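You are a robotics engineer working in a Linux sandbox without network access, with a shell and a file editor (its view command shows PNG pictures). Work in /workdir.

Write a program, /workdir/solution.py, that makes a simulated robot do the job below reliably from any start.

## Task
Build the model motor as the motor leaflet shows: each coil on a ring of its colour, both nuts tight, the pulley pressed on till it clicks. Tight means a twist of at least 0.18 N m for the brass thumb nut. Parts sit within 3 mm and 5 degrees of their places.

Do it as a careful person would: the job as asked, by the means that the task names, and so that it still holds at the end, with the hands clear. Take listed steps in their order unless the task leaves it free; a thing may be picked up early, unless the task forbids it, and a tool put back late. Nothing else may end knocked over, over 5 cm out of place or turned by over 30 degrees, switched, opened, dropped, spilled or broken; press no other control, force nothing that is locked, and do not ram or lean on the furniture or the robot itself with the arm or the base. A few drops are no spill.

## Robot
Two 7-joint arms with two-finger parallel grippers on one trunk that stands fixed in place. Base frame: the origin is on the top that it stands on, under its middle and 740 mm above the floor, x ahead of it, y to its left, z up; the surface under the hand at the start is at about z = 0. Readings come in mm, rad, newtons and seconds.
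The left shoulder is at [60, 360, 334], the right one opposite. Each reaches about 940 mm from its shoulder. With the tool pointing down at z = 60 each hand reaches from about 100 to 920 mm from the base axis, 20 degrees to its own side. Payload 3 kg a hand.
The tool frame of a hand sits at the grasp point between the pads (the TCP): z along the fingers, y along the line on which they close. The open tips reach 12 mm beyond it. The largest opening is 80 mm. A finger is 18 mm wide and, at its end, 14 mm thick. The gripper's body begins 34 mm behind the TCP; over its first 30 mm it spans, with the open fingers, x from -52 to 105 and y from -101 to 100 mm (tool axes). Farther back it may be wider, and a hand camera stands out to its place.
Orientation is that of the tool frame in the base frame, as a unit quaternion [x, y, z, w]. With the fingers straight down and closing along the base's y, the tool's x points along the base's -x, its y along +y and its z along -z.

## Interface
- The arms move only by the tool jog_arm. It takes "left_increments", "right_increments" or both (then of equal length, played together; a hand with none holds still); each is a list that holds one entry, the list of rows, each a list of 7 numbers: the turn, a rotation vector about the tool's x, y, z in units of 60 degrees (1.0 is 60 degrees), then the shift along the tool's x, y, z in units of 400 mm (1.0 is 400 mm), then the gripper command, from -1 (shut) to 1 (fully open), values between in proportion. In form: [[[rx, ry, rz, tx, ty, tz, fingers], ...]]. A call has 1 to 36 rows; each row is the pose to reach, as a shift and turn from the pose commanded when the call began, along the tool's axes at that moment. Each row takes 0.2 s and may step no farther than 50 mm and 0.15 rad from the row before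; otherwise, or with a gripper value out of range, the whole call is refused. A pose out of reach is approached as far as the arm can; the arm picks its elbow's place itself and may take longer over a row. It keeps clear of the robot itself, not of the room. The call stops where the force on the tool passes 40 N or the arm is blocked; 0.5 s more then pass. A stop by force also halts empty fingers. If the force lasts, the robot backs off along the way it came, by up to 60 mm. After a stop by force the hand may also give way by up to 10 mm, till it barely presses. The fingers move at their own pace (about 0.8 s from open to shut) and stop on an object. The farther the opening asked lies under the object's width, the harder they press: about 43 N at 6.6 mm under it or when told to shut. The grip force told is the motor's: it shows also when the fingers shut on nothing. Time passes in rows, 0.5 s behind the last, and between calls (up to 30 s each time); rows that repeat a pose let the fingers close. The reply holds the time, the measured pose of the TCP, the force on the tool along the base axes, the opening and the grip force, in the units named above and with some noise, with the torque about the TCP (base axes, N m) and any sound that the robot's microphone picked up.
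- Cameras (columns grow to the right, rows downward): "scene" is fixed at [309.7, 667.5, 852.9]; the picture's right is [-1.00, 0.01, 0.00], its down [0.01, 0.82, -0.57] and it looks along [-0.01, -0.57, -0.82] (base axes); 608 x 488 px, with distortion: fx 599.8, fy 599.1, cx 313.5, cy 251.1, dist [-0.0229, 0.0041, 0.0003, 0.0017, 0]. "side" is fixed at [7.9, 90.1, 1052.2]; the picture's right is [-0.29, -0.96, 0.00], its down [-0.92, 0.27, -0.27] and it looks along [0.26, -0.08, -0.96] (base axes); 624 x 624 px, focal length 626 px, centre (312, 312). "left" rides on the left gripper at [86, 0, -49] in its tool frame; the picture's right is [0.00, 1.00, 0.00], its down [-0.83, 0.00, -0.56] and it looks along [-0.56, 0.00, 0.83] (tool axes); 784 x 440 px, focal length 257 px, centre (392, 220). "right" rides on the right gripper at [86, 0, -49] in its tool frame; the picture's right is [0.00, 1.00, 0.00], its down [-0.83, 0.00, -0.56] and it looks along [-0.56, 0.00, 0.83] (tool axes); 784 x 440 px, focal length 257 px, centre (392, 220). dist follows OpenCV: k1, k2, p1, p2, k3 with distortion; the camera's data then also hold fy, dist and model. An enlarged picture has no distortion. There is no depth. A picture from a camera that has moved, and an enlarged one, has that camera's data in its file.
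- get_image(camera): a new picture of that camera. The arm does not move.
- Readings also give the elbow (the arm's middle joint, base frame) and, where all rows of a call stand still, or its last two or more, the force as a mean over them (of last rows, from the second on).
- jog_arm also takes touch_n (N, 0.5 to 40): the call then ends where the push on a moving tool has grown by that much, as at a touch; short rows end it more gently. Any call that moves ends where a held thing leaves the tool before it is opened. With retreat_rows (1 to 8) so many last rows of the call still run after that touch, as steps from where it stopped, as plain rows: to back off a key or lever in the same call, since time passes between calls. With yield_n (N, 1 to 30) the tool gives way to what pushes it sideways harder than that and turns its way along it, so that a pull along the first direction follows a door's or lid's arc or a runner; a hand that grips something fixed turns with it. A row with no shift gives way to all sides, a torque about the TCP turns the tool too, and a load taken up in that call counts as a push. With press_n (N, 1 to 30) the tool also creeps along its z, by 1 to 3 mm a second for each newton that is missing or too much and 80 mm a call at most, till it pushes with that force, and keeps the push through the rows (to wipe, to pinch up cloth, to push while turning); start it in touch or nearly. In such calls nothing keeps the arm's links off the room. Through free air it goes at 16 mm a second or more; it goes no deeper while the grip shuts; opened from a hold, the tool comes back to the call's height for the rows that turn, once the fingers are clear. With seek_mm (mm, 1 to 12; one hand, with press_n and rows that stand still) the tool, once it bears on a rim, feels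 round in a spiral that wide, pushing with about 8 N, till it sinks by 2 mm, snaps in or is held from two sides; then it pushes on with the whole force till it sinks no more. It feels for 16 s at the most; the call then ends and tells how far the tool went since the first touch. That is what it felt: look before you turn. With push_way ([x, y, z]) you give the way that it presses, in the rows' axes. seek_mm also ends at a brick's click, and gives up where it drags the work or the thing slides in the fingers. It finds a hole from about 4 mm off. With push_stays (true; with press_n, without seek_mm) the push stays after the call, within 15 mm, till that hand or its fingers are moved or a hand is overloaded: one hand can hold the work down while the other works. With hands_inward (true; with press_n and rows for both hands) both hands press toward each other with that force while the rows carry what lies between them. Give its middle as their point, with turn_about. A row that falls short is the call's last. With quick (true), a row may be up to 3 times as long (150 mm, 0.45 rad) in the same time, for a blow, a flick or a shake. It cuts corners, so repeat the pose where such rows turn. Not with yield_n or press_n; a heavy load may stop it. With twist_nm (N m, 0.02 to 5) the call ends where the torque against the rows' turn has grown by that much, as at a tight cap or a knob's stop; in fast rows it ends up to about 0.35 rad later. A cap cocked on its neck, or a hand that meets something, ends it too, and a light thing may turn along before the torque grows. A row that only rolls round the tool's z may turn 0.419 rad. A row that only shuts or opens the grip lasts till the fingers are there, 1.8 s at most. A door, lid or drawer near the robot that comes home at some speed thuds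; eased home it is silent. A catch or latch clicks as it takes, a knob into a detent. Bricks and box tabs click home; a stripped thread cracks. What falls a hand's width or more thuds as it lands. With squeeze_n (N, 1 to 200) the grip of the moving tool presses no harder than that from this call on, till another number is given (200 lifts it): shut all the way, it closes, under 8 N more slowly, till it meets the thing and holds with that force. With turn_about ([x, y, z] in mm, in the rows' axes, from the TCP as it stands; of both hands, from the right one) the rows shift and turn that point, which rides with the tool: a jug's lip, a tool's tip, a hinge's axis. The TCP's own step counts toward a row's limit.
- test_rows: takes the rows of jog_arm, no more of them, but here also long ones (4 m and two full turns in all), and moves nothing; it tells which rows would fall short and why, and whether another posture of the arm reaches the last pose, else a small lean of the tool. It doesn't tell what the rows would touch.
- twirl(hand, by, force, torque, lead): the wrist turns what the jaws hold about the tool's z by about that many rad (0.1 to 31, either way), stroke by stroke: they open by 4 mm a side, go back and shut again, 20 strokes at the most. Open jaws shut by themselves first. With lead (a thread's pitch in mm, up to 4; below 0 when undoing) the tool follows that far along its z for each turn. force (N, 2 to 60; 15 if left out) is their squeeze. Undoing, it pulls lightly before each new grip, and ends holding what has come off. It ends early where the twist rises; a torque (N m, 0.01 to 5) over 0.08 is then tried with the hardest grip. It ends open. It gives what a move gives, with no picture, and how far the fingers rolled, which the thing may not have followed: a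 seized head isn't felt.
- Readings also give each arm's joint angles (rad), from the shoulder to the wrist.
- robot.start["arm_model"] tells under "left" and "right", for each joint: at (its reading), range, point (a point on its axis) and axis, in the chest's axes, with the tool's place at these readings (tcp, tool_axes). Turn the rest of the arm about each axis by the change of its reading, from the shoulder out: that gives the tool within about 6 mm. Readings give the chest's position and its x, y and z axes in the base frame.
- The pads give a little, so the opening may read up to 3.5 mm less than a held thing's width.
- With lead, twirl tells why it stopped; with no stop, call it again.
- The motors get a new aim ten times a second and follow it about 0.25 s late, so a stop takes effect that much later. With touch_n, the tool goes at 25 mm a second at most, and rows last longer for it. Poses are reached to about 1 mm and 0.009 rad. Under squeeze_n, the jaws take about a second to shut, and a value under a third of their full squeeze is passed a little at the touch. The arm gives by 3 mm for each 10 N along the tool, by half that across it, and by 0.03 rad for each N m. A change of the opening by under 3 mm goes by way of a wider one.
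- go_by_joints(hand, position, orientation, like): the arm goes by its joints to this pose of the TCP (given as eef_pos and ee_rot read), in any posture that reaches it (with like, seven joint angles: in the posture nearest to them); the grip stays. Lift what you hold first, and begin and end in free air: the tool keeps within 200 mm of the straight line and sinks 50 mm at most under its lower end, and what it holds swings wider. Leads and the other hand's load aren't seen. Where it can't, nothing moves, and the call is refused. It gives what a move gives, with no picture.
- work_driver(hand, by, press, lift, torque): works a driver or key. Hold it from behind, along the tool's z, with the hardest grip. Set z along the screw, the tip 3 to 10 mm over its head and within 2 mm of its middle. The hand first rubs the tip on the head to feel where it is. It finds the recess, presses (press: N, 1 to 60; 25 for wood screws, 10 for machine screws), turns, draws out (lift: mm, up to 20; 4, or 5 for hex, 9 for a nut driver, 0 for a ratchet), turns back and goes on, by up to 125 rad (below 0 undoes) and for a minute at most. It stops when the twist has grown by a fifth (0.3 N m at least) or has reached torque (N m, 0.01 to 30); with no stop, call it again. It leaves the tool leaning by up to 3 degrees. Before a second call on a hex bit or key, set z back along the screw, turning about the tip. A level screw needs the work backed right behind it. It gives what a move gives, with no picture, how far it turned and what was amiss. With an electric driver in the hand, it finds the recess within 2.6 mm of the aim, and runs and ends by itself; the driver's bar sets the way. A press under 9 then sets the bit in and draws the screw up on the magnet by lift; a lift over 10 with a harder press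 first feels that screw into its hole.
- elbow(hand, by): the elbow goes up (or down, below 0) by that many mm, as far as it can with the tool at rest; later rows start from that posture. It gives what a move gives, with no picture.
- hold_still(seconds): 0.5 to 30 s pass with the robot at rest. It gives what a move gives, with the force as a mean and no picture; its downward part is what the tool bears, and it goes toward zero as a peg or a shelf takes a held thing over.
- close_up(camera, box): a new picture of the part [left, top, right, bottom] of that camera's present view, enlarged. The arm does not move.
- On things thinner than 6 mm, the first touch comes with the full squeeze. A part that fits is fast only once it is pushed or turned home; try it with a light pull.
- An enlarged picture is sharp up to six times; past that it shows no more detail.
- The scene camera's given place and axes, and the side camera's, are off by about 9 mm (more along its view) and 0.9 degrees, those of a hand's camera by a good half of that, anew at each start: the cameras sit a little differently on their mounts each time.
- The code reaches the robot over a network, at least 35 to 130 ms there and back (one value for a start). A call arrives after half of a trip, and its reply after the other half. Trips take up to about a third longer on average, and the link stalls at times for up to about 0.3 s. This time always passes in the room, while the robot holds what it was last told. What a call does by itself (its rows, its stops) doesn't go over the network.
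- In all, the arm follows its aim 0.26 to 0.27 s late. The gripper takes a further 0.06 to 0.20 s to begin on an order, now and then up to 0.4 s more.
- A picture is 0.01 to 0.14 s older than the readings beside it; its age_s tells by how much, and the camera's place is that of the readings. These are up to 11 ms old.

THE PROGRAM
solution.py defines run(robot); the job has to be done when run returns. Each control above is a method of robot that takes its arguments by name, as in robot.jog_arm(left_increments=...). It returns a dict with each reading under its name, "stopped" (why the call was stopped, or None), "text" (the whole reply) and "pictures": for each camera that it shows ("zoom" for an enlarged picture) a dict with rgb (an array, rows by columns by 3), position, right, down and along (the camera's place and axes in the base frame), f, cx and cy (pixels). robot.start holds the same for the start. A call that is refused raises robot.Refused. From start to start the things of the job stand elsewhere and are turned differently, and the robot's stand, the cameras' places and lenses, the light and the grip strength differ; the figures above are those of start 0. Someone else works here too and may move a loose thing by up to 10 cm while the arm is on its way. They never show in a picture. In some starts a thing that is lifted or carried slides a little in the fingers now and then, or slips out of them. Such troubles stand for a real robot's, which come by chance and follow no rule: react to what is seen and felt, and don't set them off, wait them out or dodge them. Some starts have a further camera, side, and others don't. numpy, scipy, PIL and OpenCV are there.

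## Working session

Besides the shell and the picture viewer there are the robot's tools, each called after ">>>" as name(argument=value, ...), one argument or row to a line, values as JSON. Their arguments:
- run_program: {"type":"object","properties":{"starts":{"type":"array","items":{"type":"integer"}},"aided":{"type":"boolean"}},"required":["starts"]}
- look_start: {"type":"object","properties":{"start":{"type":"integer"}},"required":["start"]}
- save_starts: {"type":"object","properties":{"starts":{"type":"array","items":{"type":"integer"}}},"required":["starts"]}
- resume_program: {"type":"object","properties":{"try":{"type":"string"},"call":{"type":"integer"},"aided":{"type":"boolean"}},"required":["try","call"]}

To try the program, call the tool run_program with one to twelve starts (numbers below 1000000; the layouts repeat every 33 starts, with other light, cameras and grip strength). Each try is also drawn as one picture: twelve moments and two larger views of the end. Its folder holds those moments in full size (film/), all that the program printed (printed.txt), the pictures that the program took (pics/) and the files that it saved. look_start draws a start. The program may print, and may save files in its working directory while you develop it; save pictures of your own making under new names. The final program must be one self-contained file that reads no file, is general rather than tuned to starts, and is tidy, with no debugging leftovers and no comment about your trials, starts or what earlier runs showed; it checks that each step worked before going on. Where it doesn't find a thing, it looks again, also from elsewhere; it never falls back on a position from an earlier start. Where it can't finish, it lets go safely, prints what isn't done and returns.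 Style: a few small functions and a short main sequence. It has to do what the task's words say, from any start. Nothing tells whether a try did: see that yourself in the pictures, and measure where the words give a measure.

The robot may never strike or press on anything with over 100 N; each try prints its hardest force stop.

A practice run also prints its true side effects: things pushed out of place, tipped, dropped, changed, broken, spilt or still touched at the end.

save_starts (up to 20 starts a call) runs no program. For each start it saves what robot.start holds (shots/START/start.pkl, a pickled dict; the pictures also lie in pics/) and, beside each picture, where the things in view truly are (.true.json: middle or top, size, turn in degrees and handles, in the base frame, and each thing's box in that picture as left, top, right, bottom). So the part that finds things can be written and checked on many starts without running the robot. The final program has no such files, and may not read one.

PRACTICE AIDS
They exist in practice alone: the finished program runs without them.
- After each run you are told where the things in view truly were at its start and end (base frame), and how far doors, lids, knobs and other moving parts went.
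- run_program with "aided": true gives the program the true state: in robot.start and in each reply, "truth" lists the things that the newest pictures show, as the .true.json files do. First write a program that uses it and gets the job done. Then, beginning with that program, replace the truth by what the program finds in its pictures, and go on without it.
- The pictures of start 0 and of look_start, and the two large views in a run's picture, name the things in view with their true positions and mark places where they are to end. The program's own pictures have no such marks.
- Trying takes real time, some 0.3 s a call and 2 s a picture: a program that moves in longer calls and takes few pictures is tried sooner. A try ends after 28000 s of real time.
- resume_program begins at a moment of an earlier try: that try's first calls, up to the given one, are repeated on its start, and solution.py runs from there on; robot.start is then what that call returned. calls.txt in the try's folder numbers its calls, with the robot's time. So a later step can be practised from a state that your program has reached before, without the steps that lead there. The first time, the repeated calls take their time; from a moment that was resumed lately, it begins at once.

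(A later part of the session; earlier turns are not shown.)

```bash
cd /workdir; cat src/a_head.py src/b_kit.py src/c_arm.py src/d_plan.py
```

```text
"""Builds the model motor of the leaflet with two arms, guided by the hand cameras and by touch.

Lengths are in mm and the base frame, unless said otherwise. A pose is a position and a rotation matrix.
"""
import re
from collections import Counter
from contextlib import suppress
from dataclasses import dataclass, field, replace
from functools import cache, cached_property
from itertools import islice, product

import cv2
import numpy as np
from scipy.ndimage import gaussian_filter1d, map_coordinates
from scipy.spatial import KDTree
from scipy.spatial.distance import cdist
from scipy.spatial.transform import Rotation

UP = np.array([0.0, 0.0, 1.0])


class Trouble(Exception):
    """A step did not work."""


def unit(v):
    return v / (np.linalg.norm(v, axis=-1, keepdims=True) + 1e-12)


def turn(axis, degrees):
    return Rotation.from_euler(axis, degrees, degrees=True).as_matrix()


def spin(vector):
    return Rotation.from_rotvec(vector).as_matrix()


def swing(a, b):
    """The shortest rotation that takes direction a to direction b."""
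    return Rotation.align_vectors([b], [a])[0].as_matrix()


def angle(a, b):
    return np.degrees(np.arccos(np.clip(np.dot(unit(a), unit(b)), -1, 1)))


def gap(a, b):
    """The distance between two points as seen from above."""
    return np.linalg.norm((np.asarray(a) - b)[..., :2], axis=-1)


def pointing(yaw, tilt=0.0):
    """Fingers down, turned about the vertical, then leant so that the camera rises."""
    return turn("z", yaw) @ np.diag([-1.0, 1.0, -1.0]) @ turn("y", tilt)


def ring(radius, count):
    t = np.linspace(0, 2 * np.pi, count, endpoint=False)
    return radius * np.stack([np.cos(t), np.sin(t), 0 * t], 1)

def line(a, b):
    """Points along a line, each with the stretch of line that it stands for."""
    a, b = np.array(a, float), np.array(b, float)
    count = int(np.linalg.norm(b - a) ** 0.6) + 1
    return np.c_[a + (np.arange(count)[:, None] + 0.5) / count * (b - a), np.tile((b - a) / count, (count, 1))]


def grid(centre, reach, step):
    """Points on a level plane about a centre."""
    x, y = (np.arange(-(r // step), r // step + 1) * step for r in np.broadcast_to(reach, 2))
    return centre + np.stack(np.meshgrid(x, y, [0.0]), -1).reshape(-1, 3)


# ---------------------------------------------------------------- the kit

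CORES = ring(44, 6)
STUDS = np.array([[0.0, 85.0, 0.0], [0.0, -85.0, 0.0]])
SLAB_TOP = 20.0  # of the motor's base plate and of the wooden stand


@dataclass(frozen=True)
class Shape:
    """Upright rods (x, y, radius, bottom, top), blocks (half x, half y, bottom, top), round edges (x, y, radius, z)."""
    rods: tuple = ()
    blocks: tuple = ()
    circles: tuple = ()

    def __add__(self, other):
        return Shape(self.rods + other.rods, self.blocks + other.blocks, self.circles + other.circles)

    def at(self, *places):
        """The shape at each of some places; blocks only change their height."""
        return Shape(tuple((a + x, b + y, r, low + z, top + z) for x, y, z in places for a, b, r, low, top in self.rods),
                     tuple((a, b, low + z, top + z) for x, y, z in places for a, b, low, top in self.blocks),
                     tuple((a + x, b + y, r, c + z) for x, y, z in places for a, b, r, c in self.circles))

    @cached_property
    def height(self):
        return max(solid[-1] for solid in self.rods + self.blocks)

    @cached_property
    def skin(self):
        """Points all over the surface."""
        points = []
        for x, y, radius, bottom, top in self.rods:
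            for z in np.linspace(bottom, top, int((top - bottom) / 7) + 2):
                points.append(ring(radius, max(8, int(radius * 1.3))) + [x, y, z])
            points += [ring(r, int(r) + 1) + [x, y, top] for r in np.arange(0, radius - 4, 8)]
        for a, b, bottom, top in self.blocks:
            face = np.array(list(product(np.linspace(-a, a, int(a / 4) + 1), np.linspace(-b, b, int(b / 4) + 1), [0])))
            rim = face[(abs(face[:, 0]) == a) | (abs(face[:, 1]) == b)]
            points += [face + top * UP, rim + (bottom + top) / 2 * UP, rim + bottom * UP]
        return np.vstack(points)

    @cached_property
    def rims(self):
        """The sharp edges, in the form that line gives."""
        parts = []
        for x, y, radius, z in self.circles:
            points = ring(radius, int(7 * radius ** 0.5))
            parts.append(np.c_[points + [x, y, z], np.cross(UP, points) * 2 * np.pi / len(points)])
        for a, b, *levels in self.blocks:
            corners = [(a, b), (-a, b), (-a, -b), (a, -b), (a, b)]
            parts += [line((*p, z), (*q, z)) for p, q in zip(corners, corners[1:]) for z in levels]
        return np.vstack(parts)


def turned(*profile):
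    """A round shape, from the corners (radius, z) of its profile."""
    rods = tuple((0, 0, max(r, s), z, top) for (r, z), (s, top) in zip(profile, profile[1:]) if top > z)
    return Shape(rods, (), tuple((0, 0, *corner) for corner in profile))


def block(half_x, half_y, top):
    return Shape(blocks=((half_x, half_y, 0, top),))


@dataclass(eq=False)
class Kind:
    """What is known of one kind of thing."""
    name: str
    shape: Shape
    tints: tuple = ()  # the tints that show within reach of its middle, each with at least that share
    reach: float = 0.0
    share: float = 0.3
    tilts: tuple = (0, 90)  # in which it can rest; with one over 90 among them, its two ends differ
    width: float = 0.0  # between the pads
    waist: float = 0.0  # where on its axis it is gripped
    ledge: float = 0.0  # the finger tips stay this far over its foot

    @property
    def small(self):
        return 0 < self.reach < 18 and not self.shape.blocks

    @property
    def reversible(self):
        return max(self.tilts) <= 90


BOBBIN = turned((5.4, 0.9), (6.3, 0), (15, 0.35), (15, 2.3), (14.2, 2.8), (14.2, 21.3), (15, 21.5), (15, 23.5), (6.3, 24),
                (5.4, 23.1))
COILS = {tint: Kind(f"{tint} coil", BOBBIN, (tint,), 15, 0.1, width=30, waist=12, ledge=12)
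         for tint in ("red", "yellow", "blue")}
BUSH = Kind("bush", turned((4.2, 1), (5.4, 0), (6.8, 0), (7.8, 1), (7.8, 8), (11.8, 8), (11.8, 17), (10.9, 18), (5.4, 18),
                           (4.2, 17)), ("bronze",), 12, tilts=(0, 63, 90, 180), width=24, waist=13, ledge=9.5)
NUT = Kind("nut", turned((3.2, 0.9), (4.2, 0), (7, 0), (7, 5.5), (12.9, 5.5), (12.9, 14.4), (12.4, 15), (4.2, 15),
                         (3.2, 14.1)), ("yellow",), 13, tilts=(0, 90, 180), width=26, waist=10, ledge=5)
PULLEY = Kind("pulley", turned((3.1, 1.3), (4.2, 0), (17, 0), (17, 3), (12, 7), (12, 9), (17, 13), (17, 16), (4.2, 16),
                               (3.1, 14.7)), ("orange",), 17, width=34, waist=8, ledge=1.5)
SPACER = Kind("spacer", turned((4.1, 0), (8, 0.25), (8, 59.75), (4.1, 60)), width=16, waist=49)
ROTOR = Kind("rotor", turned((4, 0), (4, 16), (11, 16), (11, 37), (58, 37), (58, 43), (11, 43), (11, 63), (4, 63),
                             (4, 92), (3, 92), (3, 103), (2, 104)),
             ("red", "green"), 54, 0.02, (0, 34, 132), width=8, waist=82)
BRIDGE = Kind("bridge", block(16, 100, 10) + turned((8.2, 10)) + turned((3.8, 10)).at(*STUDS),
              ("green",), 16, 0.4, (0, 6, -6, 14, -14), width=32, waist=5, ledge=1.5)
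PLATE = Kind("base plate", block(75, 105, SLAB_TOP) + turned((8, 19.6)) + turned((3, 20), (3, 100)).at(*STUDS)
             + turned((18.3, 20), (13.1, 20), (5, 20), (5, 44), (3.5, 46)).at(*CORES), tuple(COILS), 62, 0.012, (0,))
PEG = turned((4, 0), (4, 14))  # on the stand, inside each spacer
STAND = Kind("stand", block(94, 94, SLAB_TOP), ("wood",), 90, 0.4, (0,))
PARTS = [ROTOR, BRIDGE, PULLEY] + 2 * [*COILS.values(), BUSH, NUT, SPACER]


@dataclass(eq=False)
class Thing:
    """A thing at a pose; its origin is the middle of its foot when it stands as in the leaflet."""
    kind: Kind
    pos: np.ndarray
    rot: np.ndarray = field(default_factory=lambda: np.eye(3))
    score: float = 0.0  # how well the last pictures bore it out

    @property
    def shape(self):
        return self.kind.shape

    @property
    def axis(self):
        return self.rot[:, 2]

    @property
    def middle(self):
        return self.at(self.shape.height / 2 * UP)

    @property
    def skin(self):
        return self.at(self.shape.skin)

    @property
    def span(self):
        """How wide it is between the pads, when it is given in the tool frame."""
        return self.shape.height if abs(self.axis[1]) > 0.7 else self.kind.width

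    def at(self, points):
        return self.pos + np.asarray(points, float) @ self.rot.T

    def moved(self, pos, rot=np.eye(3)):
        """The same thing, carried by a frame that goes from the origin to this pose."""
        return replace(self, pos=pos + rot @ self.pos, rot=rot @ self.rot)

    def within(self, pos, rot):
        """The same thing, given in the frame that has this pose."""
        return self.moved(-rot.T @ pos, rot.T)

    def plus(self, shape):
        """The same thing with a shape added to it."""
        return replace(self, kind=replace(self.kind, shape=self.shape + shape))

    def reversed(self):
        return replace(self, pos=self.at(self.shape.height * UP), rot=self.rot @ turn("x", 180))

    def covers(self, points):
        """Which points lie over or under its first block."""
        return (abs((points - self.pos) @ self.rot)[..., :2] < self.shape.blocks[0][:2]).all(-1)



# ---------------------------------------------------------------- arms and hands

PAD = np.array([0.0, 0.0, 3.0])  # the pads' middle in the tool frame


@cache
def hand_boxes(opening):
    """The hand as boxes (low corners, high corners) in the tool frame; the fingers and the body come first."""
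    w, boxes = opening / 2, []
    for out, back, front in ((15, -6, 12), (21, -14, -6), (27, -34, -14)):
        boxes += [(-10, w, back, 10, w + out, front), (-10, -w - out, back, 10, -w, front)]
    boxes += [(-20, -102, -112, 20, 102, -34), (-32, -60, -112, 32, 60, -70), (-53, -17, -84, 0, 17, -45),
              (74, -16, -84, 109, 16, -48), (0, -8, -98, 80, 8, -68), (-47, -92, -150, 47, 92, -107)]
    boxes = np.array(boxes, float)
    return boxes[:, :3], boxes[:, 3:]


def clearance(pos, rot, boxes, cloud, cap=30.0):
    """How far boxes carried at a pose keep from the points of a cloud; below 0 they reach into it."""
    low, high = boxes
    local = (cloud - pos) @ rot
    local = local[((local > low.min(0) - cap) & (local < high.max(0) + cap)).all(1)]
    over = np.maximum(low - local[:, None], local[:, None] - high)
    return (np.linalg.norm(np.maximum(over, 0), axis=2) + np.minimum(over.max(2), 0)).min(initial=cap)


def lowest(pos, rot, boxes):
    return pos[2] + np.minimum(boxes[0] * rot[2], boxes[1] * rot[2]).sum(1).min()


def least_height(rot, ledge=1.5):
    """How high over a surface the TCP must stay for the hand to clear it, the finger tips by ledge."""
    tips = [corners[:2] for corners in hand_boxes(0.0)]
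    return max(ledge - lowest(np.zeros(3), rot, tips), 1.2 - lowest(np.zeros(3), rot, hand_boxes(0.0)))


def wrist(q):
    """0, or 1 or -1 where the wrist is turned over to work near the shoulder; that can't change while holding."""
    return int(q[4] / 1.6)


class Chain:
    """An arm's kinematics, for many postures at once."""

    def __init__(self, model, chest):
        self.zero = np.array(model["at"])
        self.low, self.high = np.array(model["range"]).T
        self.points, self.axes = np.array(model["point"]) + chest, unit(np.array(model["axis"]))
        self.tcp, self.tool = np.array(model["tcp"]) + chest, np.array(model["tool_axes"]).T
        self.shoulder = self.points[0]

    def forward(self, q):
        rot, shift, points, axes = np.tile(np.eye(3), (len(q), 1, 1)), 0.0, [], []
        for k in range(7):
            points.append(rot @ self.points[k] + shift)
            axes.append(rot @ self.axes[k])
            rot = rot @ spin((q[:, k] - self.zero[k])[:, None] * self.axes[k])
            shift = points[-1] - rot @ self.points[k]
        return rot @ self.tcp + shift, rot @ self.tool, np.stack(points, 1), np.stack(axes, 1)

    def strain(self, q):
        """How far each joint is toward its stop, from -1 to 1."""
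        return (2 * q - self.low - self.high) / (self.high - self.low)

    def solve(self, pos, rot, q, steps=40):
        """Postures near q for these poses, kept off the stops, and which of them reach."""
        for step in range(steps):
            now, facing, points, axes = self.forward(q)
            error = np.c_[(pos - now) / 300, Rotation.from_matrix(rot @ facing.transpose(0, 2, 1)).as_rotvec()]
            columns = np.concatenate([np.cross(axes, now[:, None] - points) / 300, axes], 2)
            jacobian = columns.transpose(0, 2, 1)
            inverse = columns @ np.linalg.inv(jacobian @ columns + 1e-3 * np.eye(6))
            ease = -0.2 * self.strain(q) ** 9 * (step < steps - 6)
            change = ease + (inverse @ (error[..., None] - jacobian @ ease[..., None]))[..., 0]
            change *= np.minimum(1, 0.4 / (abs(change).max(1, keepdims=True) + 1e-9))
            q = np.clip(q + change, self.low + 0.03, self.high - 0.03)
        return q, np.linalg.norm(error, axis=1) < 0.006

    def seeds(self, pos, wrists):
        """Postures with some ways of the wrist to search from, and for which position each is."""
        out, over = np.array([(0.9, -0.8, -0.9, 2.4, -0.7, 0.9), (0, 0.35, 0, 2.9, 2.3, 0)])
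        mirror = [-1, 1, -1, 1, -1, 1]
        arms = (0, 0, 0, 2.4, 0, 0.9), out, out * mirror, over, over * mirror
        postures = np.array([(*arm, roll) for arm in arms for roll in (-2.2, 0.6) if wrist(arm) in wrists])
        owner, pick = np.nonzero(gap(pos, self.shoulder)[:, None] < [400 if wrist(q) else np.inf for q in postures])
        x, y, _ = (pos[owner] - self.shoulder).T
        return postures[pick] + np.outer(np.arctan2(y, x) * np.sign(self.axes[0, 2]), np.eye(7)[0]), owner


class Hand:
    """One arm with its gripper and camera, and the last readings of them."""

    def __init__(self, robot, side):
        self.robot, self.side = robot, side
        self.chain = Chain(robot.start["arm_model"][side], np.array(robot.start["chest position"]))
        self.mount = np.zeros(6)  # the camera's shift and turn from its given place
        self.white = np.ones(3)
        self.held = None  # the held thing, in the tool frame
        self.opening = 80.0
        self.read(robot.start)

    def read(self, reply, aim=None):
        """Takes in a reply; aim is the pose last commanded, where that is known."""
        self.pos = np.array(reply[f"{self.side}_eef_pos"])
        self.rot = Rotation.from_quat(reply[f"{self.side}_ee_rot"]).as_matrix()
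        self.q = np.array(reply[f"{self.side}_joint angles"])
        self.force = np.array(reply[f"{self.side}_contact_force"])
        self.width = reply[f"{self.side}_width"]
        self.aim = aim if aim and np.linalg.norm(aim[0] - self.pos) < 5 else (self.pos, self.rot)
        if self.held and (self.width < self.held.span - 5 or "left the tool" in str(reply["stopped"])):
            self.held = None
            raise Trouble("it slipped out of the fingers")
        return reply

    def rows(self, pos, rot, step=40.0, rest=0):
        shift = self.aim[1].T @ (pos - self.aim[0])
        twist = Rotation.from_matrix(self.aim[1].T @ rot).as_rotvec()
        count = int(min(max(np.linalg.norm(shift) / step, np.linalg.norm(twist) / 0.14) + 1, 36 - rest))
        parts = np.minimum(np.arange(1, count + rest + 1) / count, 1)
        rows = [[*(t * twist / np.radians(60)), *(t * shift / 400), self.opening / 40 - 1] for t in parts]
        return {f"{self.side}_increments": [np.array(rows).tolist()]}

    def jog(self, pos=None, rot=None, step=40.0, rest=0, **options):
        """Goes straight to a pose; what is left out of it stays as it is."""
        start = self.aim[0]
        pos, rot = start if pos is None else pos, self.aim[1] if rot is None else rot
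        reply = self.robot.jog_arm(**self.rows(pos, rot, step, rest), **options)
        if "press_n" in options or "yield_n" in options:
            return self.read(reply)
        if reply["stopped"]:
            way = unit(pos - start)
            pos = start + way * np.dot(reply[f"{self.side}_eef_pos"] - start, way)
        return self.read(reply, (pos, rot))

    def may_reach(self, pos, rot):
        return "no clear posture" not in str(self.robot.test_rows(**self.rows(pos, rot)))

    def can_jog(self, pos, rot):
        return f"{self.side} hand would fall short" not in str(self.robot.test_rows(**self.rows(pos, rot)))

    def fingers(self, opening, **options):
        self.opening = float(np.clip(opening, 0, 80))
        return self.jog(**options)

    def ease(self, pos, rot):
        """Goes to a pose slowly; nothing should be in the way."""
        self.jog(pos, rot, step=10, touch_n=8)
        if np.linalg.norm(self.pos - pos) > 3.5:
            raise Trouble("the hand did not get all the way")

    def release(self, spare=10.0):
        if self.held:
            width, self.held = self.held.span, None
            self.fingers(width + spare)

    def go(self, pos, rot, q=None):
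        """Goes to a pose by the joints, which is also the most exact way; False if the robot refuses."""
        try:
            reply = self.robot.go_by_joints(hand=self.side, position=pos.tolist(),
                                            orientation=Rotation.from_matrix(rot).as_quat().tolist(),
                                            like=(self.q if q is None else q).tolist())
        except self.robot.Refused:
            return False
        if self.read(reply, (pos, rot))["stopped"]:
            raise Trouble("the arm met something on its way")
        return np.linalg.norm(self.pos - pos) < 8

    def boxes(self):
        """The hand and what it holds, as boxes."""
        low, high = hand_boxes(self.width)
        if self.held:
            points = self.held.skin
            low, high = np.vstack([low, points.min(0)]), np.vstack([high, points.max(0)])
        return low, high


# ---------------------------------------------------------------- planning moves

@dataclass(eq=False)
class Plan:
    """A working pose of a hand, the place over it from which it is approached, and the posture there."""
    hand: Hand
    pos: np.ndarray
    rot: np.ndarray
    over: np.ndarray
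    cost: float = 0.0
    q: np.ndarray = None
    opening: float = 80.0  # of the fingers, at its widest
    thing: Thing = None  # that it takes, or is to put in place
    held: Thing = None  # the same in the tool frame
    stroke: np.ndarray = None  # by which it pushes a thing

    def apart(self, other):
        """How much two plans for one thing differ, in mm and degrees together."""
        return (np.linalg.norm(self.pos - other.pos) + 40 * np.linalg.norm(self.rot - other.rot)
                + 0.5 * angle(self.held.axis, other.held.axis))

    def room(self, cloud):
        """How far the hand keeps from a cloud on its way in."""
        return min(clearance(pos, self.rot, hand_boxes(self.opening), cloud) for pos in np.linspace(self.pos, self.over, 3))

    def short(self, distance):
        """The place on the way in that is so far short of the working pose."""
        return self.pos + distance * unit(self.over - self.pos)

    def resembles(self, other):
        return self.hand is other.hand and (abs(self.q - other.q) < [0.15] * 6 + [1.0]).all()


def robot_cloud(hands):
    """The robot's own fixed parts: the mast, and the arms' pedestals and shoulders."""
    mast = Shape(((0, 0, 50, 0, 110), (-30, 0, 35, 110, 500), (25, 0, 35, 70, 125)))
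    pedestal = Shape(((-35, 0, 95, 0, 30), (0, 0, 80, 0, 34), (0, 0, 103, 34, 90), (0, 0, 96, 90, 270), (0, 0, 120, 270, 400)))
    return np.vstack([mast.skin] + [pedestal.skin + hand.chain.shoulder * [1, 0.986, 0] for hand in hands])


def arm_clearance(joints, cloud, cap=30.0):
    """How far the wrist and the forearm keep from a cloud and from the other arm, given the joints' points."""
    balls = np.array([joints[5], (joints[5] + joints[6]) / 2, 0.7 * joints[5] + 0.3 * joints[3], joints[3]])
    near = cloud[cloud[:, 2] > balls[:, 2].min() - 90]
    return min((cdist(near, balls) - 60).min(initial=cap), cdist(balls, joints[:1] * [1, -1, 1]).min() - 210)


def with_room(plans, cloud, least=0.5):
    """Those plans that leave the hand room on its way in, with the lack of room added to their cost."""
    plans = [plan for plan in plans if lowest(plan.pos, plan.rot, hand_boxes(plan.opening)) > 0.8]
    if plans:
        cloud = cloud[KDTree([plan.pos[:2] for plan in plans]).query(cloud[:, :2])[0] < 220]
    rooms = [plan.room(cloud) for plan in plans]
    return [replace(plan, cost=plan.cost + 60 / (room + 3)) for plan, room in zip(plans, rooms) if room >= least]


def postures(hand, plans, wrists, roll_room):
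    """The postures in which an arm reaches some plans, the cheapest first: plan, cost, posture at work and over it."""
    chain = hand.chain
    seeds, owner = chain.seeds(np.array([plan.pos for plan in plans]), wrists)
    if not len(owner):
        return []
    pos, rot, over = (np.array([getattr(plan, key) for plan in plans])[owner] for key in ("pos", "rot", "over"))
    q, good = chain.solve(pos, rot, seeds)
    q_over, good_over = chain.solve(over, rot, q, steps=16)
    strain = np.maximum(abs(chain.strain(q)), abs(chain.strain(q_over)))
    strain[:, 6] += roll_room
    cost = (8 * (strain ** 12).sum(1) + 2 * abs(q[:, 2]) + 2 * abs(q[:, 4]) + 0.4 * abs(q_over - hand.q).max(1)
            + 2 * abs(q_over - q).max(1))
    return [(plans[owner[k]], cost[k], q[k], q_over[k]) for k in cost.argsort() if good[k] and good_over[k]]


def reachable(plans, cloud, wrists=(0,), roll_room=0.0):
    """Those plans that their arm reaches, with the best posture for each way of the wrist; the cheapest first."""
    found, cloud = {}, cloud[cloud[:, 2] > 25]
    for hand in {plan.hand for plan in plans}:
        for plan, cost, q, q_over in postures(hand, [plan for plan in plans if plan.hand is hand], wrists, roll_room):
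            if wrist(q_over) in wrists and (plan, wrist(q_over)) not in found:
                room = min(arm_clearance(joints, cloud) for joints in hand.chain.forward(np.array([q, q_over]))[2])
                if room > 0:
                    cost += plan.cost + 0.3 * (30 - room) + 15 * abs(wrist(q_over))
                    found[plan, wrist(q_over)] = replace(plan, q=q_over, cost=cost)
    return sorted(found.values(), key=lambda plan: plan.cost)


def route_room(hand, way, cloud):
    """The room to spare as the joints go evenly from posture to posture, and how cramped the way is between its ends."""
    legs = [np.linspace(a, b, int(abs(b - a).max() * 16) + 3) for a, b in zip(way, way[1:])]
    pos, rot, joints, _ = hand.chain.forward(np.vstack(legs))
    boxes = hand.boxes()
    rooms = np.array([min(clearance(p, r, boxes, cloud), lowest(p, r, boxes), arm_clearance(j, cloud) + 10)
                      for p, r, j in zip(pos, rot, joints)])
    wished = (rooms[[0, -1]] - 3 + 0.15 * cdist(pos, pos[[0, -1]])).min(1, initial=22)
    return rooms.min() - min(8, *rooms[[0, -1]] - 3), (np.maximum(wished - rooms, 0) ** 2).sum()


def steadied(hand, start, end, depth=3):
    """The stops after start, with more put in where the joints' even way would swing wide or tip a held thing."""
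    chain, q, middle = hand.chain, (start[2] + end[2])[None] / 2, (start[0] + end[0]) / 2
    (pos,), (rot,), _, _ = chain.forward(q)
    up = unit(start[1][2] + end[1][2])
    if not depth or (np.linalg.norm(pos - middle) < 45 and abs(start[2] - end[2])[:6].max() < 1.0
                     and angle(rot[2], up) < (7 if hand.held else 20)):
        return [end]
    places, upright = np.linspace(middle, [*pos[:2], middle[2]], 6), swing(rot @ up, UP) @ rot
    found, good = chain.solve(places, upright[None], q.repeat(6, 0), steps=16)
    good &= gap(places, chain.shoulder) > min(gap(start[0], chain.shoulder), gap(end[0], chain.shoulder), 400) - 20
    stop = (places[good][0], upright, found[good][0]) if good.any() else (pos, rot, q[0])
    return steadied(hand, start, stop, depth - 1) + steadied(hand, stop, end, depth - 1)


def routes(hand, goal):
    """Ways to a goal (position, rotation, posture) as lists of such stops: the direct one, then ever higher ones."""
    start = hand.pos, hand.rot, hand.q
    for level, ahead in product((0, 150, 200, 260, 340, 420), (-np.inf, 370)):
        stops = [start]
        for pos, rot, q in (start, goal):
            raised = np.maximum(pos, [ahead if abs(pos[1]) < 600 else -np.inf, -np.inf, level])
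            for outward in (0, 50, 100) if np.linalg.norm(raised - pos) > 20 else ():
                stop = raised + outward * unit((pos - hand.chain.shoulder) * [1, 1, 0])
                (posture,), (good,) = hand.chain.solve(stop[None], rot[None], q[None], steps=16)
                if good:
                    stops.append((stop, rot, posture))
                    break
        yield [stop for leg in zip(stops, stops[1:] + [goal]) for stop in steadied(hand, *leg)]


def travel(plan, cloud):
    """Takes the hand to the place over a plan by the lowest way that is well clear; False if there is no way."""
    hand, ways = plan.hand, []
    for stops in routes(hand, (plan.over, plan.rot, plan.q)):
        spare, cramp = route_room(hand, [hand.q] + [stop[2] for stop in stops], cloud)
        if spare > 0:
            ways.append((cramp, stops))
            if cramp < 10:
                break
    if min([w[0] for w in ways], default=99) >= 10: log("   poor route", hand.side, hand.pos, plan.over, [round(w[0]) for w in ways], hand.q.round(2).tolist(), plan.q.round(2).tolist())
    return bool(ways) and all(hand.go(*stop) for stop in min(ways, key=lambda way: way[0])[1])
```

```bash
cd /workdir; cat src/i_handle.py
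```

```text
# ---------------------------------------------------------------- taking and putting down

TILTS = (0, 15, -15, 30, -30, 48, 58)  # at which a hand can work just over the table; the last is a bold one
SPARE = 10.0  # the fingers open so much wider than a part
DETOUR = 200.0  # the cost of putting a part down and taking it anew
HOVER = 22.0  # a held part is looked at this far over the place where it enters
SHORT = {SPACER: 45.0, NUT: 8.3}  # so far over their seats these parts are on their studs, to slide or be turned down
NUT_GRIP = 18.5 * UP  # the TCP over a nut's seat while it turns the nut


@dataclass(eq=False)
class Step:
    """A part of the leaflet: its seat on the base plate, and the height of its foot as it begins to enter."""
    kind: Kind
    seat: np.ndarray
    entry: float

    def done(self, motor):
        """The part as it is to sit."""
        return Thing(self.kind, motor.at(self.seat), motor.rot)


def grasps(hand, thing, bold=False):
    """The poses in which a hand could grip a thing; with bold ones the closing fingers shift or turn it a little."""
    kind, skin, plans = thing.kind, thing.skin, []
    level = abs(thing.axis[2]) > 0.96
    lying = kind.small and not level
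    length = thing.rot[:, 1] if kind is BRIDGE else thing.axis
    step = (10 if bold else 15) if level and kind is not BRIDGE else 90 if lying and bold else 180
    yaws = np.degrees(np.arctan2(length[1], length[0])) * (step >= 90) + np.arange(0, 360, step)
    offsets = (0, 25, -25, 45, -45) if kind is BRIDGE else (0,)
    ends = [thing, thing.reversed()] if kind.reversible and not level else [thing]
    shifts = (0, 7, -7, 14, -14, 20, -20) if bold and kind.small else (0,)
    skews = (0, 15, -15, 30, -30) if bold and lying else (0,)
    foot, ledge = skin[:, 2].min(), kind.ledge if thing.axis[2] > 0.96 else 1.5
    for yaw, tilt, offset, end in product(yaws, TILTS[:None if bold else -1], offsets, ends):
        square = pointing(yaw, tilt)
        waist = end.at([0, offset, 7 if kind is ROTOR and thing.axis[2] < 0 else kind.waist])
        waist = thing.middle if abs(square[:, 1] @ thing.axis) > 0.7 else waist
        away = -square @ PAD * (1 + 0.5 * (tilt > 50))
        away[2] = max(away[2], foot + least_height(square, ledge) - waist[2])
        held = end.within(waist + away, square)
        for shift, skew in product(shifts, skews):
            rot = turn("z", skew) @ square
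            pos = waist + turn("z", skew) @ away + shift * rot[:, 1]
            width = kind.width if kind is ROTOR else round(2 * abs((skin - pos) @ rot[:, 1]).max())
            cost = 0.2 * (abs(tilt) * level + abs(offset)) + abs(shift) + 0.5 * abs(skew) + 2 * (hand.pos[2] > 350)
            way_out = 50 * unit(UP - rot[:, 2] * kind.small) if bold else 90 * UP
            plans.append(Plan(hand, pos, rot, pos + way_out, cost, opening=width + (6 if bold else SPARE),
                              thing=thing, held=held))
    return [plan for plan in plans if plan.opening <= 80 and (kind.small or plan.room(skin) > 1)]


def placing(hand, held, goal, rise):
    """The pose of a hand that brings what it holds to a goal."""
    rot = goal.rot @ held.rot.T
    pos = goal.pos - rot @ held.pos
    return Plan(hand, pos, rot, pos + rise * UP, opening=held.span + 5, thing=goal, held=held)


def placings(bench, hand, held, q, step):
    """The ways in which a hand could bring what it holds from a posture to its seat, the cheapest first."""
    if step.kind is NUT and angle(held.axis, -UP) > 4:
        return []
    goal, cloud = step.done(bench.motor), bench.cloud()
    plans = [placing(hand, held, replace(goal, rot=goal.rot @ turn("z", yaw)), step.entry - step.seat[2] + HOVER)
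             for yaw in range(0, 360, 180 if step.kind is BRIDGE else 15)]
    return reachable(with_room(plans, cloud), cloud, [wrist(q)], 0.15 * (step.kind is NUT))


def leans(held):
    """How far from upright a held thing would be at each tilt of the hand."""
    return np.array([angle(pointing(0, tilt) @ held.axis, UP) for tilt in TILTS])


def possible_grasps(bench, thing, cloud, bold):
    plans = [plan for hand in bench.hands for plan in grasps(hand, thing, bold)]
    return reachable(with_room(plans, cloud), cloud, (0, 1, -1))


def grasp_plans(bench, step, things, bold):
    """The ways to take one of some things for a step; the best are those from which it can go straight to its seat."""
    plans, onward = [], {}
    for thing in things:
        plans += possible_grasps(bench, thing, bench.cloud(thing), bold)
    for plan in plans:
        key = plan.hand, wrist(plan.q), *np.round(np.r_[plan.held.axis * 20, plan.held.pos / 4])
        if key not in onward:
            ways = placings(bench, plan.hand, plan.held, plan.q, step)
            onward[key] = ways[0].cost if ways else DETOUR + 3 * leans(plan.held).min()
        plan.cost += onward[key]
    return sorted(plans, key=lambda plan: plan.cost)


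def free_shifts(bench, thing, lengths):
    """The level shifts of some lengths by which a thing would meet nothing."""
    cloud, skin = bench.cloud(thing), thing.skin
    hindrances, side = KDTree(cloud[cloud[:, 2] > skin[:, 2].min() + 3]), thing.rot[:, abs(thing.rot[2]).argmin()]
    for yaw in range(0, 360, 90 if thing.shape.blocks else 30):
        way = turn("z", yaw) @ unit(side * [1, 1, 0])
        for length in lengths:
            if hindrances.query(skin[::3] + np.linspace(10, length, 12)[:, None, None] * way)[0].min() < 4:
                break
            yield length * way


def pushes(bench, thing, shift, after):
    """The ways in which shut fingers could shift a thing, given the grasps that would be possible after it."""
    cloud, skin, way, plans = bench.cloud(thing), thing.skin, unit(shift), []
    start = thing.middle * [1, 1, 0] + (((skin - thing.middle) @ way).min() - 22) * way + skin[:, 2].min() * UP
    for hand, yaw, tilt in product(bench.hands, range(0, 360, 45), (0, 30, -30, 48, 58)) if after else ():
        rot = pointing(np.degrees(np.arctan2(way[1], way[0])) + yaw, tilt)
        pos, stroke = start - rot @ PAD * [1, 1, 0] + least_height(rot, 2.5) * UP, shift + 10 * way
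        cost = after[0].cost + 30 / len(after) + 0.1 * (np.linalg.norm(shift) + abs(tilt)) + 5 * (yaw % 90 > 0)
        plan = Plan(hand, pos, rot, pos + 60 * UP, cost, opening=0.0, stroke=stroke)
        plans += [plan] if replace(plan, pos=pos + stroke, over=plan.over + stroke).room(cloud) > 2 else []
    return reachable(with_room(plans, bench.cloud()), bench.cloud())


def nudge(bench, thing):
    """Pushes a part that no hand can grip out into the open, or else the stand a little away from it."""
    plans, stand = [], bench.stand
    for shift in free_shifts(bench, thing, (25, 50, 80, 120, 170)[:None if thing.kind is BRIDGE else 3]):
        plans += pushes(bench, thing, shift, possible_grasps(bench, thing.moved(shift), bench.cloud(thing), False))
    for shift in free_shifts(bench, stand, [30]) if stand and not plans else ():
        if gap(stand.pos + shift, bench.stand_place) < 38 and shift @ (stand.pos - thing.pos) > 0:
            cloud = np.vstack([bench.cloud(thing, stand), stand.skin + shift])
            plans += pushes(bench, stand, shift, possible_grasps(bench, thing, cloud, True))
    plan = bench.arrive(plans)
    if plan:
        log("   nudge", plan.hand.side, plan.pos, plan.rot[:, 2].round(2).tolist(), plan.stroke)
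        plan.hand.ease(plan.pos, plan.rot)
        plan.hand.jog(plan.pos + plan.stroke, step=10, touch_n=10)
        plan.hand.jog(plan.hand.aim[0] - 5 * unit(plan.stroke) + 60 * UP, step=20)


def close_look(bench, hand, thing):
    """A loose thing as the hand's camera shows it from close by."""
    view = look(hand, thing.middle, 2.2 * np.ptp(thing.skin, axis=0).max() + 60)
    screens = [bench.motor, bench.stand] if bench.stand else [bench.motor]
    if thing.kind.small:
        seen = examined(thing.kind, thing.middle * [1, 1, 0] + thing.skin[:, 2].min() * UP, [view], screens)
    else:
        seen = settled(thing, [view], 3.0, screens)
    dump("close", [view], guess=thing, found=[seen], screens=screens)
    log("   close look", thing.kind.name, seen.middle - thing.middle, round(angle(seen.axis, UP)), round(seen.score, 2))
    if seen.score < 0.85 * SURE:
        raise Trouble("it is no longer where it was")
    return seen


def fetch(bench, step):
    """Takes a part for a step, and tells which hand holds it."""
    for _ in range(3):
        for bold in (False, True):
            if plan := bench.arrive(grasp_plans(bench, step, bench.parts(step.kind), bold)):
                break
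        else:
            if not bench.parts(step.kind):
                raise Trouble("it is not to be seen")
            nudge(bench, bench.parts(step.kind)[0])
            raise Trouble("no hand gets at it")
        log("   plan", plan.hand.side, "bold" * bold, "tilt", round(np.degrees(np.arcsin(plan.rot[2, 0]))), "cost", round(plan.cost), "open", plan.opening, plan.thing.middle)
        hand = plan.hand
        hand.ease(plan.short(40), plan.rot)
        seen = close_look(bench, hand, plan.thing)
        bench.loose[bench.loose.index(plan.thing)] = seen
        aim = min(grasps(hand, seen, bold), key=plan.apart)
        if plan.apart(aim) < 12:
            break
        hand.jog(plan.over)
    else:
        raise Trouble("it does not look the same twice")
    hand.go(aim.short(25), aim.rot)
    hand.ease(aim.pos, aim.rot)
    hand.fingers(0)
    if not -4.5 < hand.width - aim.held.span < 1.5:
        raise Trouble("the fingers did not close on it")
    held = aim.held.moved(hand.rot.T @ (aim.pos - hand.pos) * [1, 0, 1])
    hand.ease(aim.short(15), aim.rot)
    bench.loose.remove(seen)
    hand.held = held
    hand.jog(aim.over, step=20)
    return hand


def free_spots(bench):
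    """Places on the table with room about them; those that are roomy and near the motor come first."""
    spots = grid(np.array([320.0, 0.7 * bench.motor.pos[1], 0.0]), (180, 330), 30)
    room = np.minimum(KDTree(bench.cloud()[:, :2]).query(spots[:, :2])[0], 100)
    cramp = sum(np.maximum(400 - gap(spots, hand.chain.shoulder), 0) for hand in bench.hands)
    merits = room - 0.5 * cramp - 0.05 * gap(spots, bench.motor.pos)
    marks = [Thing(BUSH, spot, score=merit) for spot, merit in zip(spots[room > 40], merits[room > 40])]
    return [mark.pos for mark in apart(marks, 55)]


def handy_spots(bench, step):
    """A few free spots from which the part of a step could be taken straight to its seat."""
    return list(islice((spot for spot in free_spots(bench) if any(
        plan.cost < DETOUR for plan in grasp_plans(bench, step, [Thing(step.kind, spot)], False))), 4))


def set_down(bench, hand, wished=()):
    """Puts a held part on the table, as nearly upright as the hand can, and on a spot wished for if it can."""
    held, plans, cloud = hand.held, [], bench.cloud()
    spots, others = [*wished, *free_spots(bench)[:8]], KDTree(cloud)
    for (rank, spot), (tilt, lean) in product(enumerate(spots), zip(TILTS, leans(held))):
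        for yaw in range(0, 360, 30) if lean < leans(held).min() + 20 else ():
            rot = pointing(yaw, tilt)
            pos = spot - rot @ held.middle * [1, 1, 0]
            pos[2] = max(0.5 - (held.skin @ rot[2]).min(), least_height(rot))
            cost = 3 * rank + 30 * (rank >= len(wished)) + 2 * lean + 0.1 * abs(tilt)
            if others.query(held.moved(pos, rot).skin[::3])[0].min() > 10:
                plans.append(Plan(hand, pos, rot, pos + 80 * UP, cost, opening=held.span + SPARE))
    plan = bench.arrive(reachable(with_room(plans, cloud, 8), cloud, [wrist(hand.q)]))
    if not plan:
        raise Trouble("there is nowhere to put it down")
    hand.jog(plan.pos, plan.rot, step=10, touch_n=4)
    left = held.moved(hand.pos, hand.rot)
    hand.release()
    hand.jog(plan.pos + 40 * UP)
    poses = [pose.moved(left.middle * [1, 1, 0]) for pose in resting(left.kind, left.kind.tilts)]
    bench.loose.append(min(poses, key=lambda pose: cdist(pose.skin[::3], left.skin).min(1).mean()))
    bench.loose[-1] = close_look(bench, hand, bench.loose[-1])
    hand.jog(plan.over)


# ---------------------------------------------------------------- putting parts on the motor

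def in_hand(hand):
    """The held part in the tool frame, as the hand's camera shows it; between the pads it can slide down and swing."""
    held, pad, across = hand.held.moved(hand.pos, hand.rot), hand.pos + hand.rot @ PAD, hand.rot[:, 1]
    view, found = look(hand, held.middle, 2 * np.ptp(held.skin, axis=0).max() + 50), []
    axes = np.c_[np.cross(across, UP), across, UP]
    for swings, rises in (([0], [0]), ([0], range(-25, 7)), (np.linspace(-0.7, 0.7, 14), range(-24, 7, 2))):
        shifts = np.array(list(product((-1.5, 0, 1.5), (-1, 0, 1), rises))) @ axes.T
        guess = best(placed(held.moved(-pad).moved(pad, spin(a * across)), view, shifts) for a in swings)
        found.append(fit(guess, [view], [0.5, 0.5, 1, 0.01, 0.03, 0.01], scales(held, [view], 1.0), axes))
    seen = max(found, key=lambda thing: thing.score - 0.08 * found.index(thing))
    new = seen.within(hand.pos, hand.rot)
    dump("hand", [view], guess=held, found=[seen])
    log("   in hand", new.pos - hand.held.pos, np.degrees(Rotation.from_matrix(new.rot @ hand.held.rot.T).as_rotvec()), [round(float(f.score), 2) for f in found], "at", new.pos)
    if seen.score < 0.6 * SURE:
        raise Trouble("the camera does not show it between the fingers")
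    return seen.within(hand.pos, hand.rot)


def line_up(bench, hand, step):
    """Brings the held part over its seat, by sight; gives the pose that seats it, or None if there is no way."""
    for _ in range(4):
        plan = bench.arrive(placings(bench, hand, hand.held, hand.q, step))
        if not plan:
            return None
        goal, before = plan.thing.within(bench.motor.pos, bench.motor.rot), bench.motor
        hand.held = in_hand(hand)
        bench.motor = refound(bench.motor, [look(hand)], [hand.held.moved(hand.pos, hand.rot)])
        if bench.motor.score < 0.8 * SURE:
            raise Trouble("the base plate is not where it was")
        log("   motor", bench.motor.pos, bench.motor.pos - before.pos, round(np.degrees(np.arctan2(bench.motor.rot[1, 0], bench.motor.rot[0, 0])), 2), round(bench.motor.score, 2))
        aim = placing(hand, hand.held, goal.moved(bench.motor.pos, bench.motor.rot), plan.over[2] - plan.pos[2])
        if plan.apart(aim) < 8:
            return aim
    raise Trouble("it does not stay over its seat")


def lower(hand, aim, enough):
    """Lowers a part, feeling for the way in if it catches; True if it gets to within enough of its seat."""
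    hand.jog(aim.pos - 6 * UP, aim.rot, step=5, touch_n=5)
    log("   depth", hand.pos - aim.pos)
    for _ in range(2):
        if hand.pos[2] > aim.pos[2] + enough:
            hand.jog(rest=3, press_n=12, seek_mm=3, push_way=(-hand.rot[2]).tolist())
            log("   SEEK depth", hand.pos - aim.pos)
    return hand.pos[2] < aim.pos[2] + enough


def tighten(bench, hand, step):
    """Turns the nut between the fingers down its stud until it is tight."""
    hand.held = None
    for _ in range(8):
        reply = hand.read(hand.robot.twirl(hand=hand.side, by=31, force=15, torque=0.3, lead=1.0))
        hand.opening = hand.width
        log("   depth", hand.pos - step.done(bench.motor).at(NUT_GRIP), round(angle(hand.rot[:, 2], -UP), 1))
        slipping = re.search(r"slip, at about (\d+\.\d+)", reply["text"])
        if hand.width < NUT.width:
            break
        if "rose to the torque" in reply["text"] or slipping and float(slipping[1]) >= 0.24:
            return
        bench.motor = refound(bench.motor, [look(hand)], [step.done(bench.motor)])
        log("   motor", bench.motor.pos, round(bench.motor.score, 2))
        hand.go(step.done(bench.motor).at(NUT_GRIP), swing(hand.rot[:, 2], -UP) @ hand.rot)  # twirling makes it wander
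    raise Trouble("it does not get tight")


def tighten_anew(bench, step):
    """Takes a hand to a nut that is on its stud already, and tightens it."""
    pos, cloud = step.done(bench.motor).at(NUT_GRIP), bench.cloud()
    plans = [Plan(hand, pos, pointing(yaw), pos + 45 * UP, opening=NUT.width + SPARE)
             for hand in bench.hands for yaw in range(0, 360, 15)]
    plan = bench.arrive(reachable(with_room(plans, cloud), cloud, (0, 1, -1), 0.15))
    if not plan:
        raise Trouble("no hand gets at it")
    plan.hand.ease(plan.pos, plan.rot)
    tighten(bench, plan.hand, step)
    plan.hand.jog(plan.over)


def press_on(hand, aim):
    """Presses the pulley on, harder and harder; True once it clicks."""
    replies = [hand.jog(aim.pos - 3 * UP, aim.rot, step=5, touch_n=6)]
    for options in ({"press_n": 12, "seek_mm": 3}, {"press_n": 20}, {"press_n": 28}):
        log("   depth", hand.pos - aim.pos)
        if not any("snap" in reply["text"] for reply in replies):
            replies.append(hand.jog(rest=4, push_way=(-hand.rot[2]).tolist(), **options))
    return any("snap" in reply["text"] for reply in replies)


def put_on(bench, hand, step):
    """Puts the held part on the motor and lets go; False if the part is still in the hand."""
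    for _ in range(3):
        aim = line_up(bench, hand, step)
        if not aim:
            break
        hand.go(aim.over - (HOVER - 4) * UP, aim.rot)
        if press_on(hand, aim) if step.kind is PULLEY else lower(hand, aim, SHORT.get(step.kind, 2)):
            if step.kind is NUT:
                tighten(bench, hand, step)
            hand.release(5)
            hand.jog(hand.aim[0] + 45 * UP, step=25)
            return True
        hand.jog(hand.aim[0] + (aim.over - hand.pos)[2] * UP, step=15)
    return False


def sits(bench, views, step, within=3.0):
    """Whether some views show the part of a step on its seat; one that is stuck above it is noted as loose."""
    bench.motor = refound(bench.motor, views, [step.done(bench.motor)])
    goal, heights = step.done(bench.motor), np.arange(step.entry - step.seat[2] + 2)[:, None] * UP
    seated, stuck = (fit(guess, views, [0.7, 0.7, 0.7, lean, lean, 0.005], scales(goal, views, 1.5), screens=[bench.motor])
                     for guess, lean in ((goal, 0.02), (placed(goal, views[0], heights, [bench.motor]), 0.05)))
    seen = stuck if stuck.score > seated.score + 0.1 else seated
    dump("sits", views, guess=goal, found=[seen], screens=[bench.motor])
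    log("   sits", seen.pos - goal.pos, round(angle(seen.axis, UP), 1), round(seated.score, 2), round(stuck.score, 2))
    if seen.score < 0.8 * SURE:
        return False
    bench.loose = [thing for thing in bench.loose if gap(thing.middle, seen.middle) > 10 or thing.kind is not step.kind]
    if np.linalg.norm(seen.middle - goal.middle) >= within or angle(seen.axis, UP) > 5:
        bench.loose.append(seen)
        return False
    return True
```

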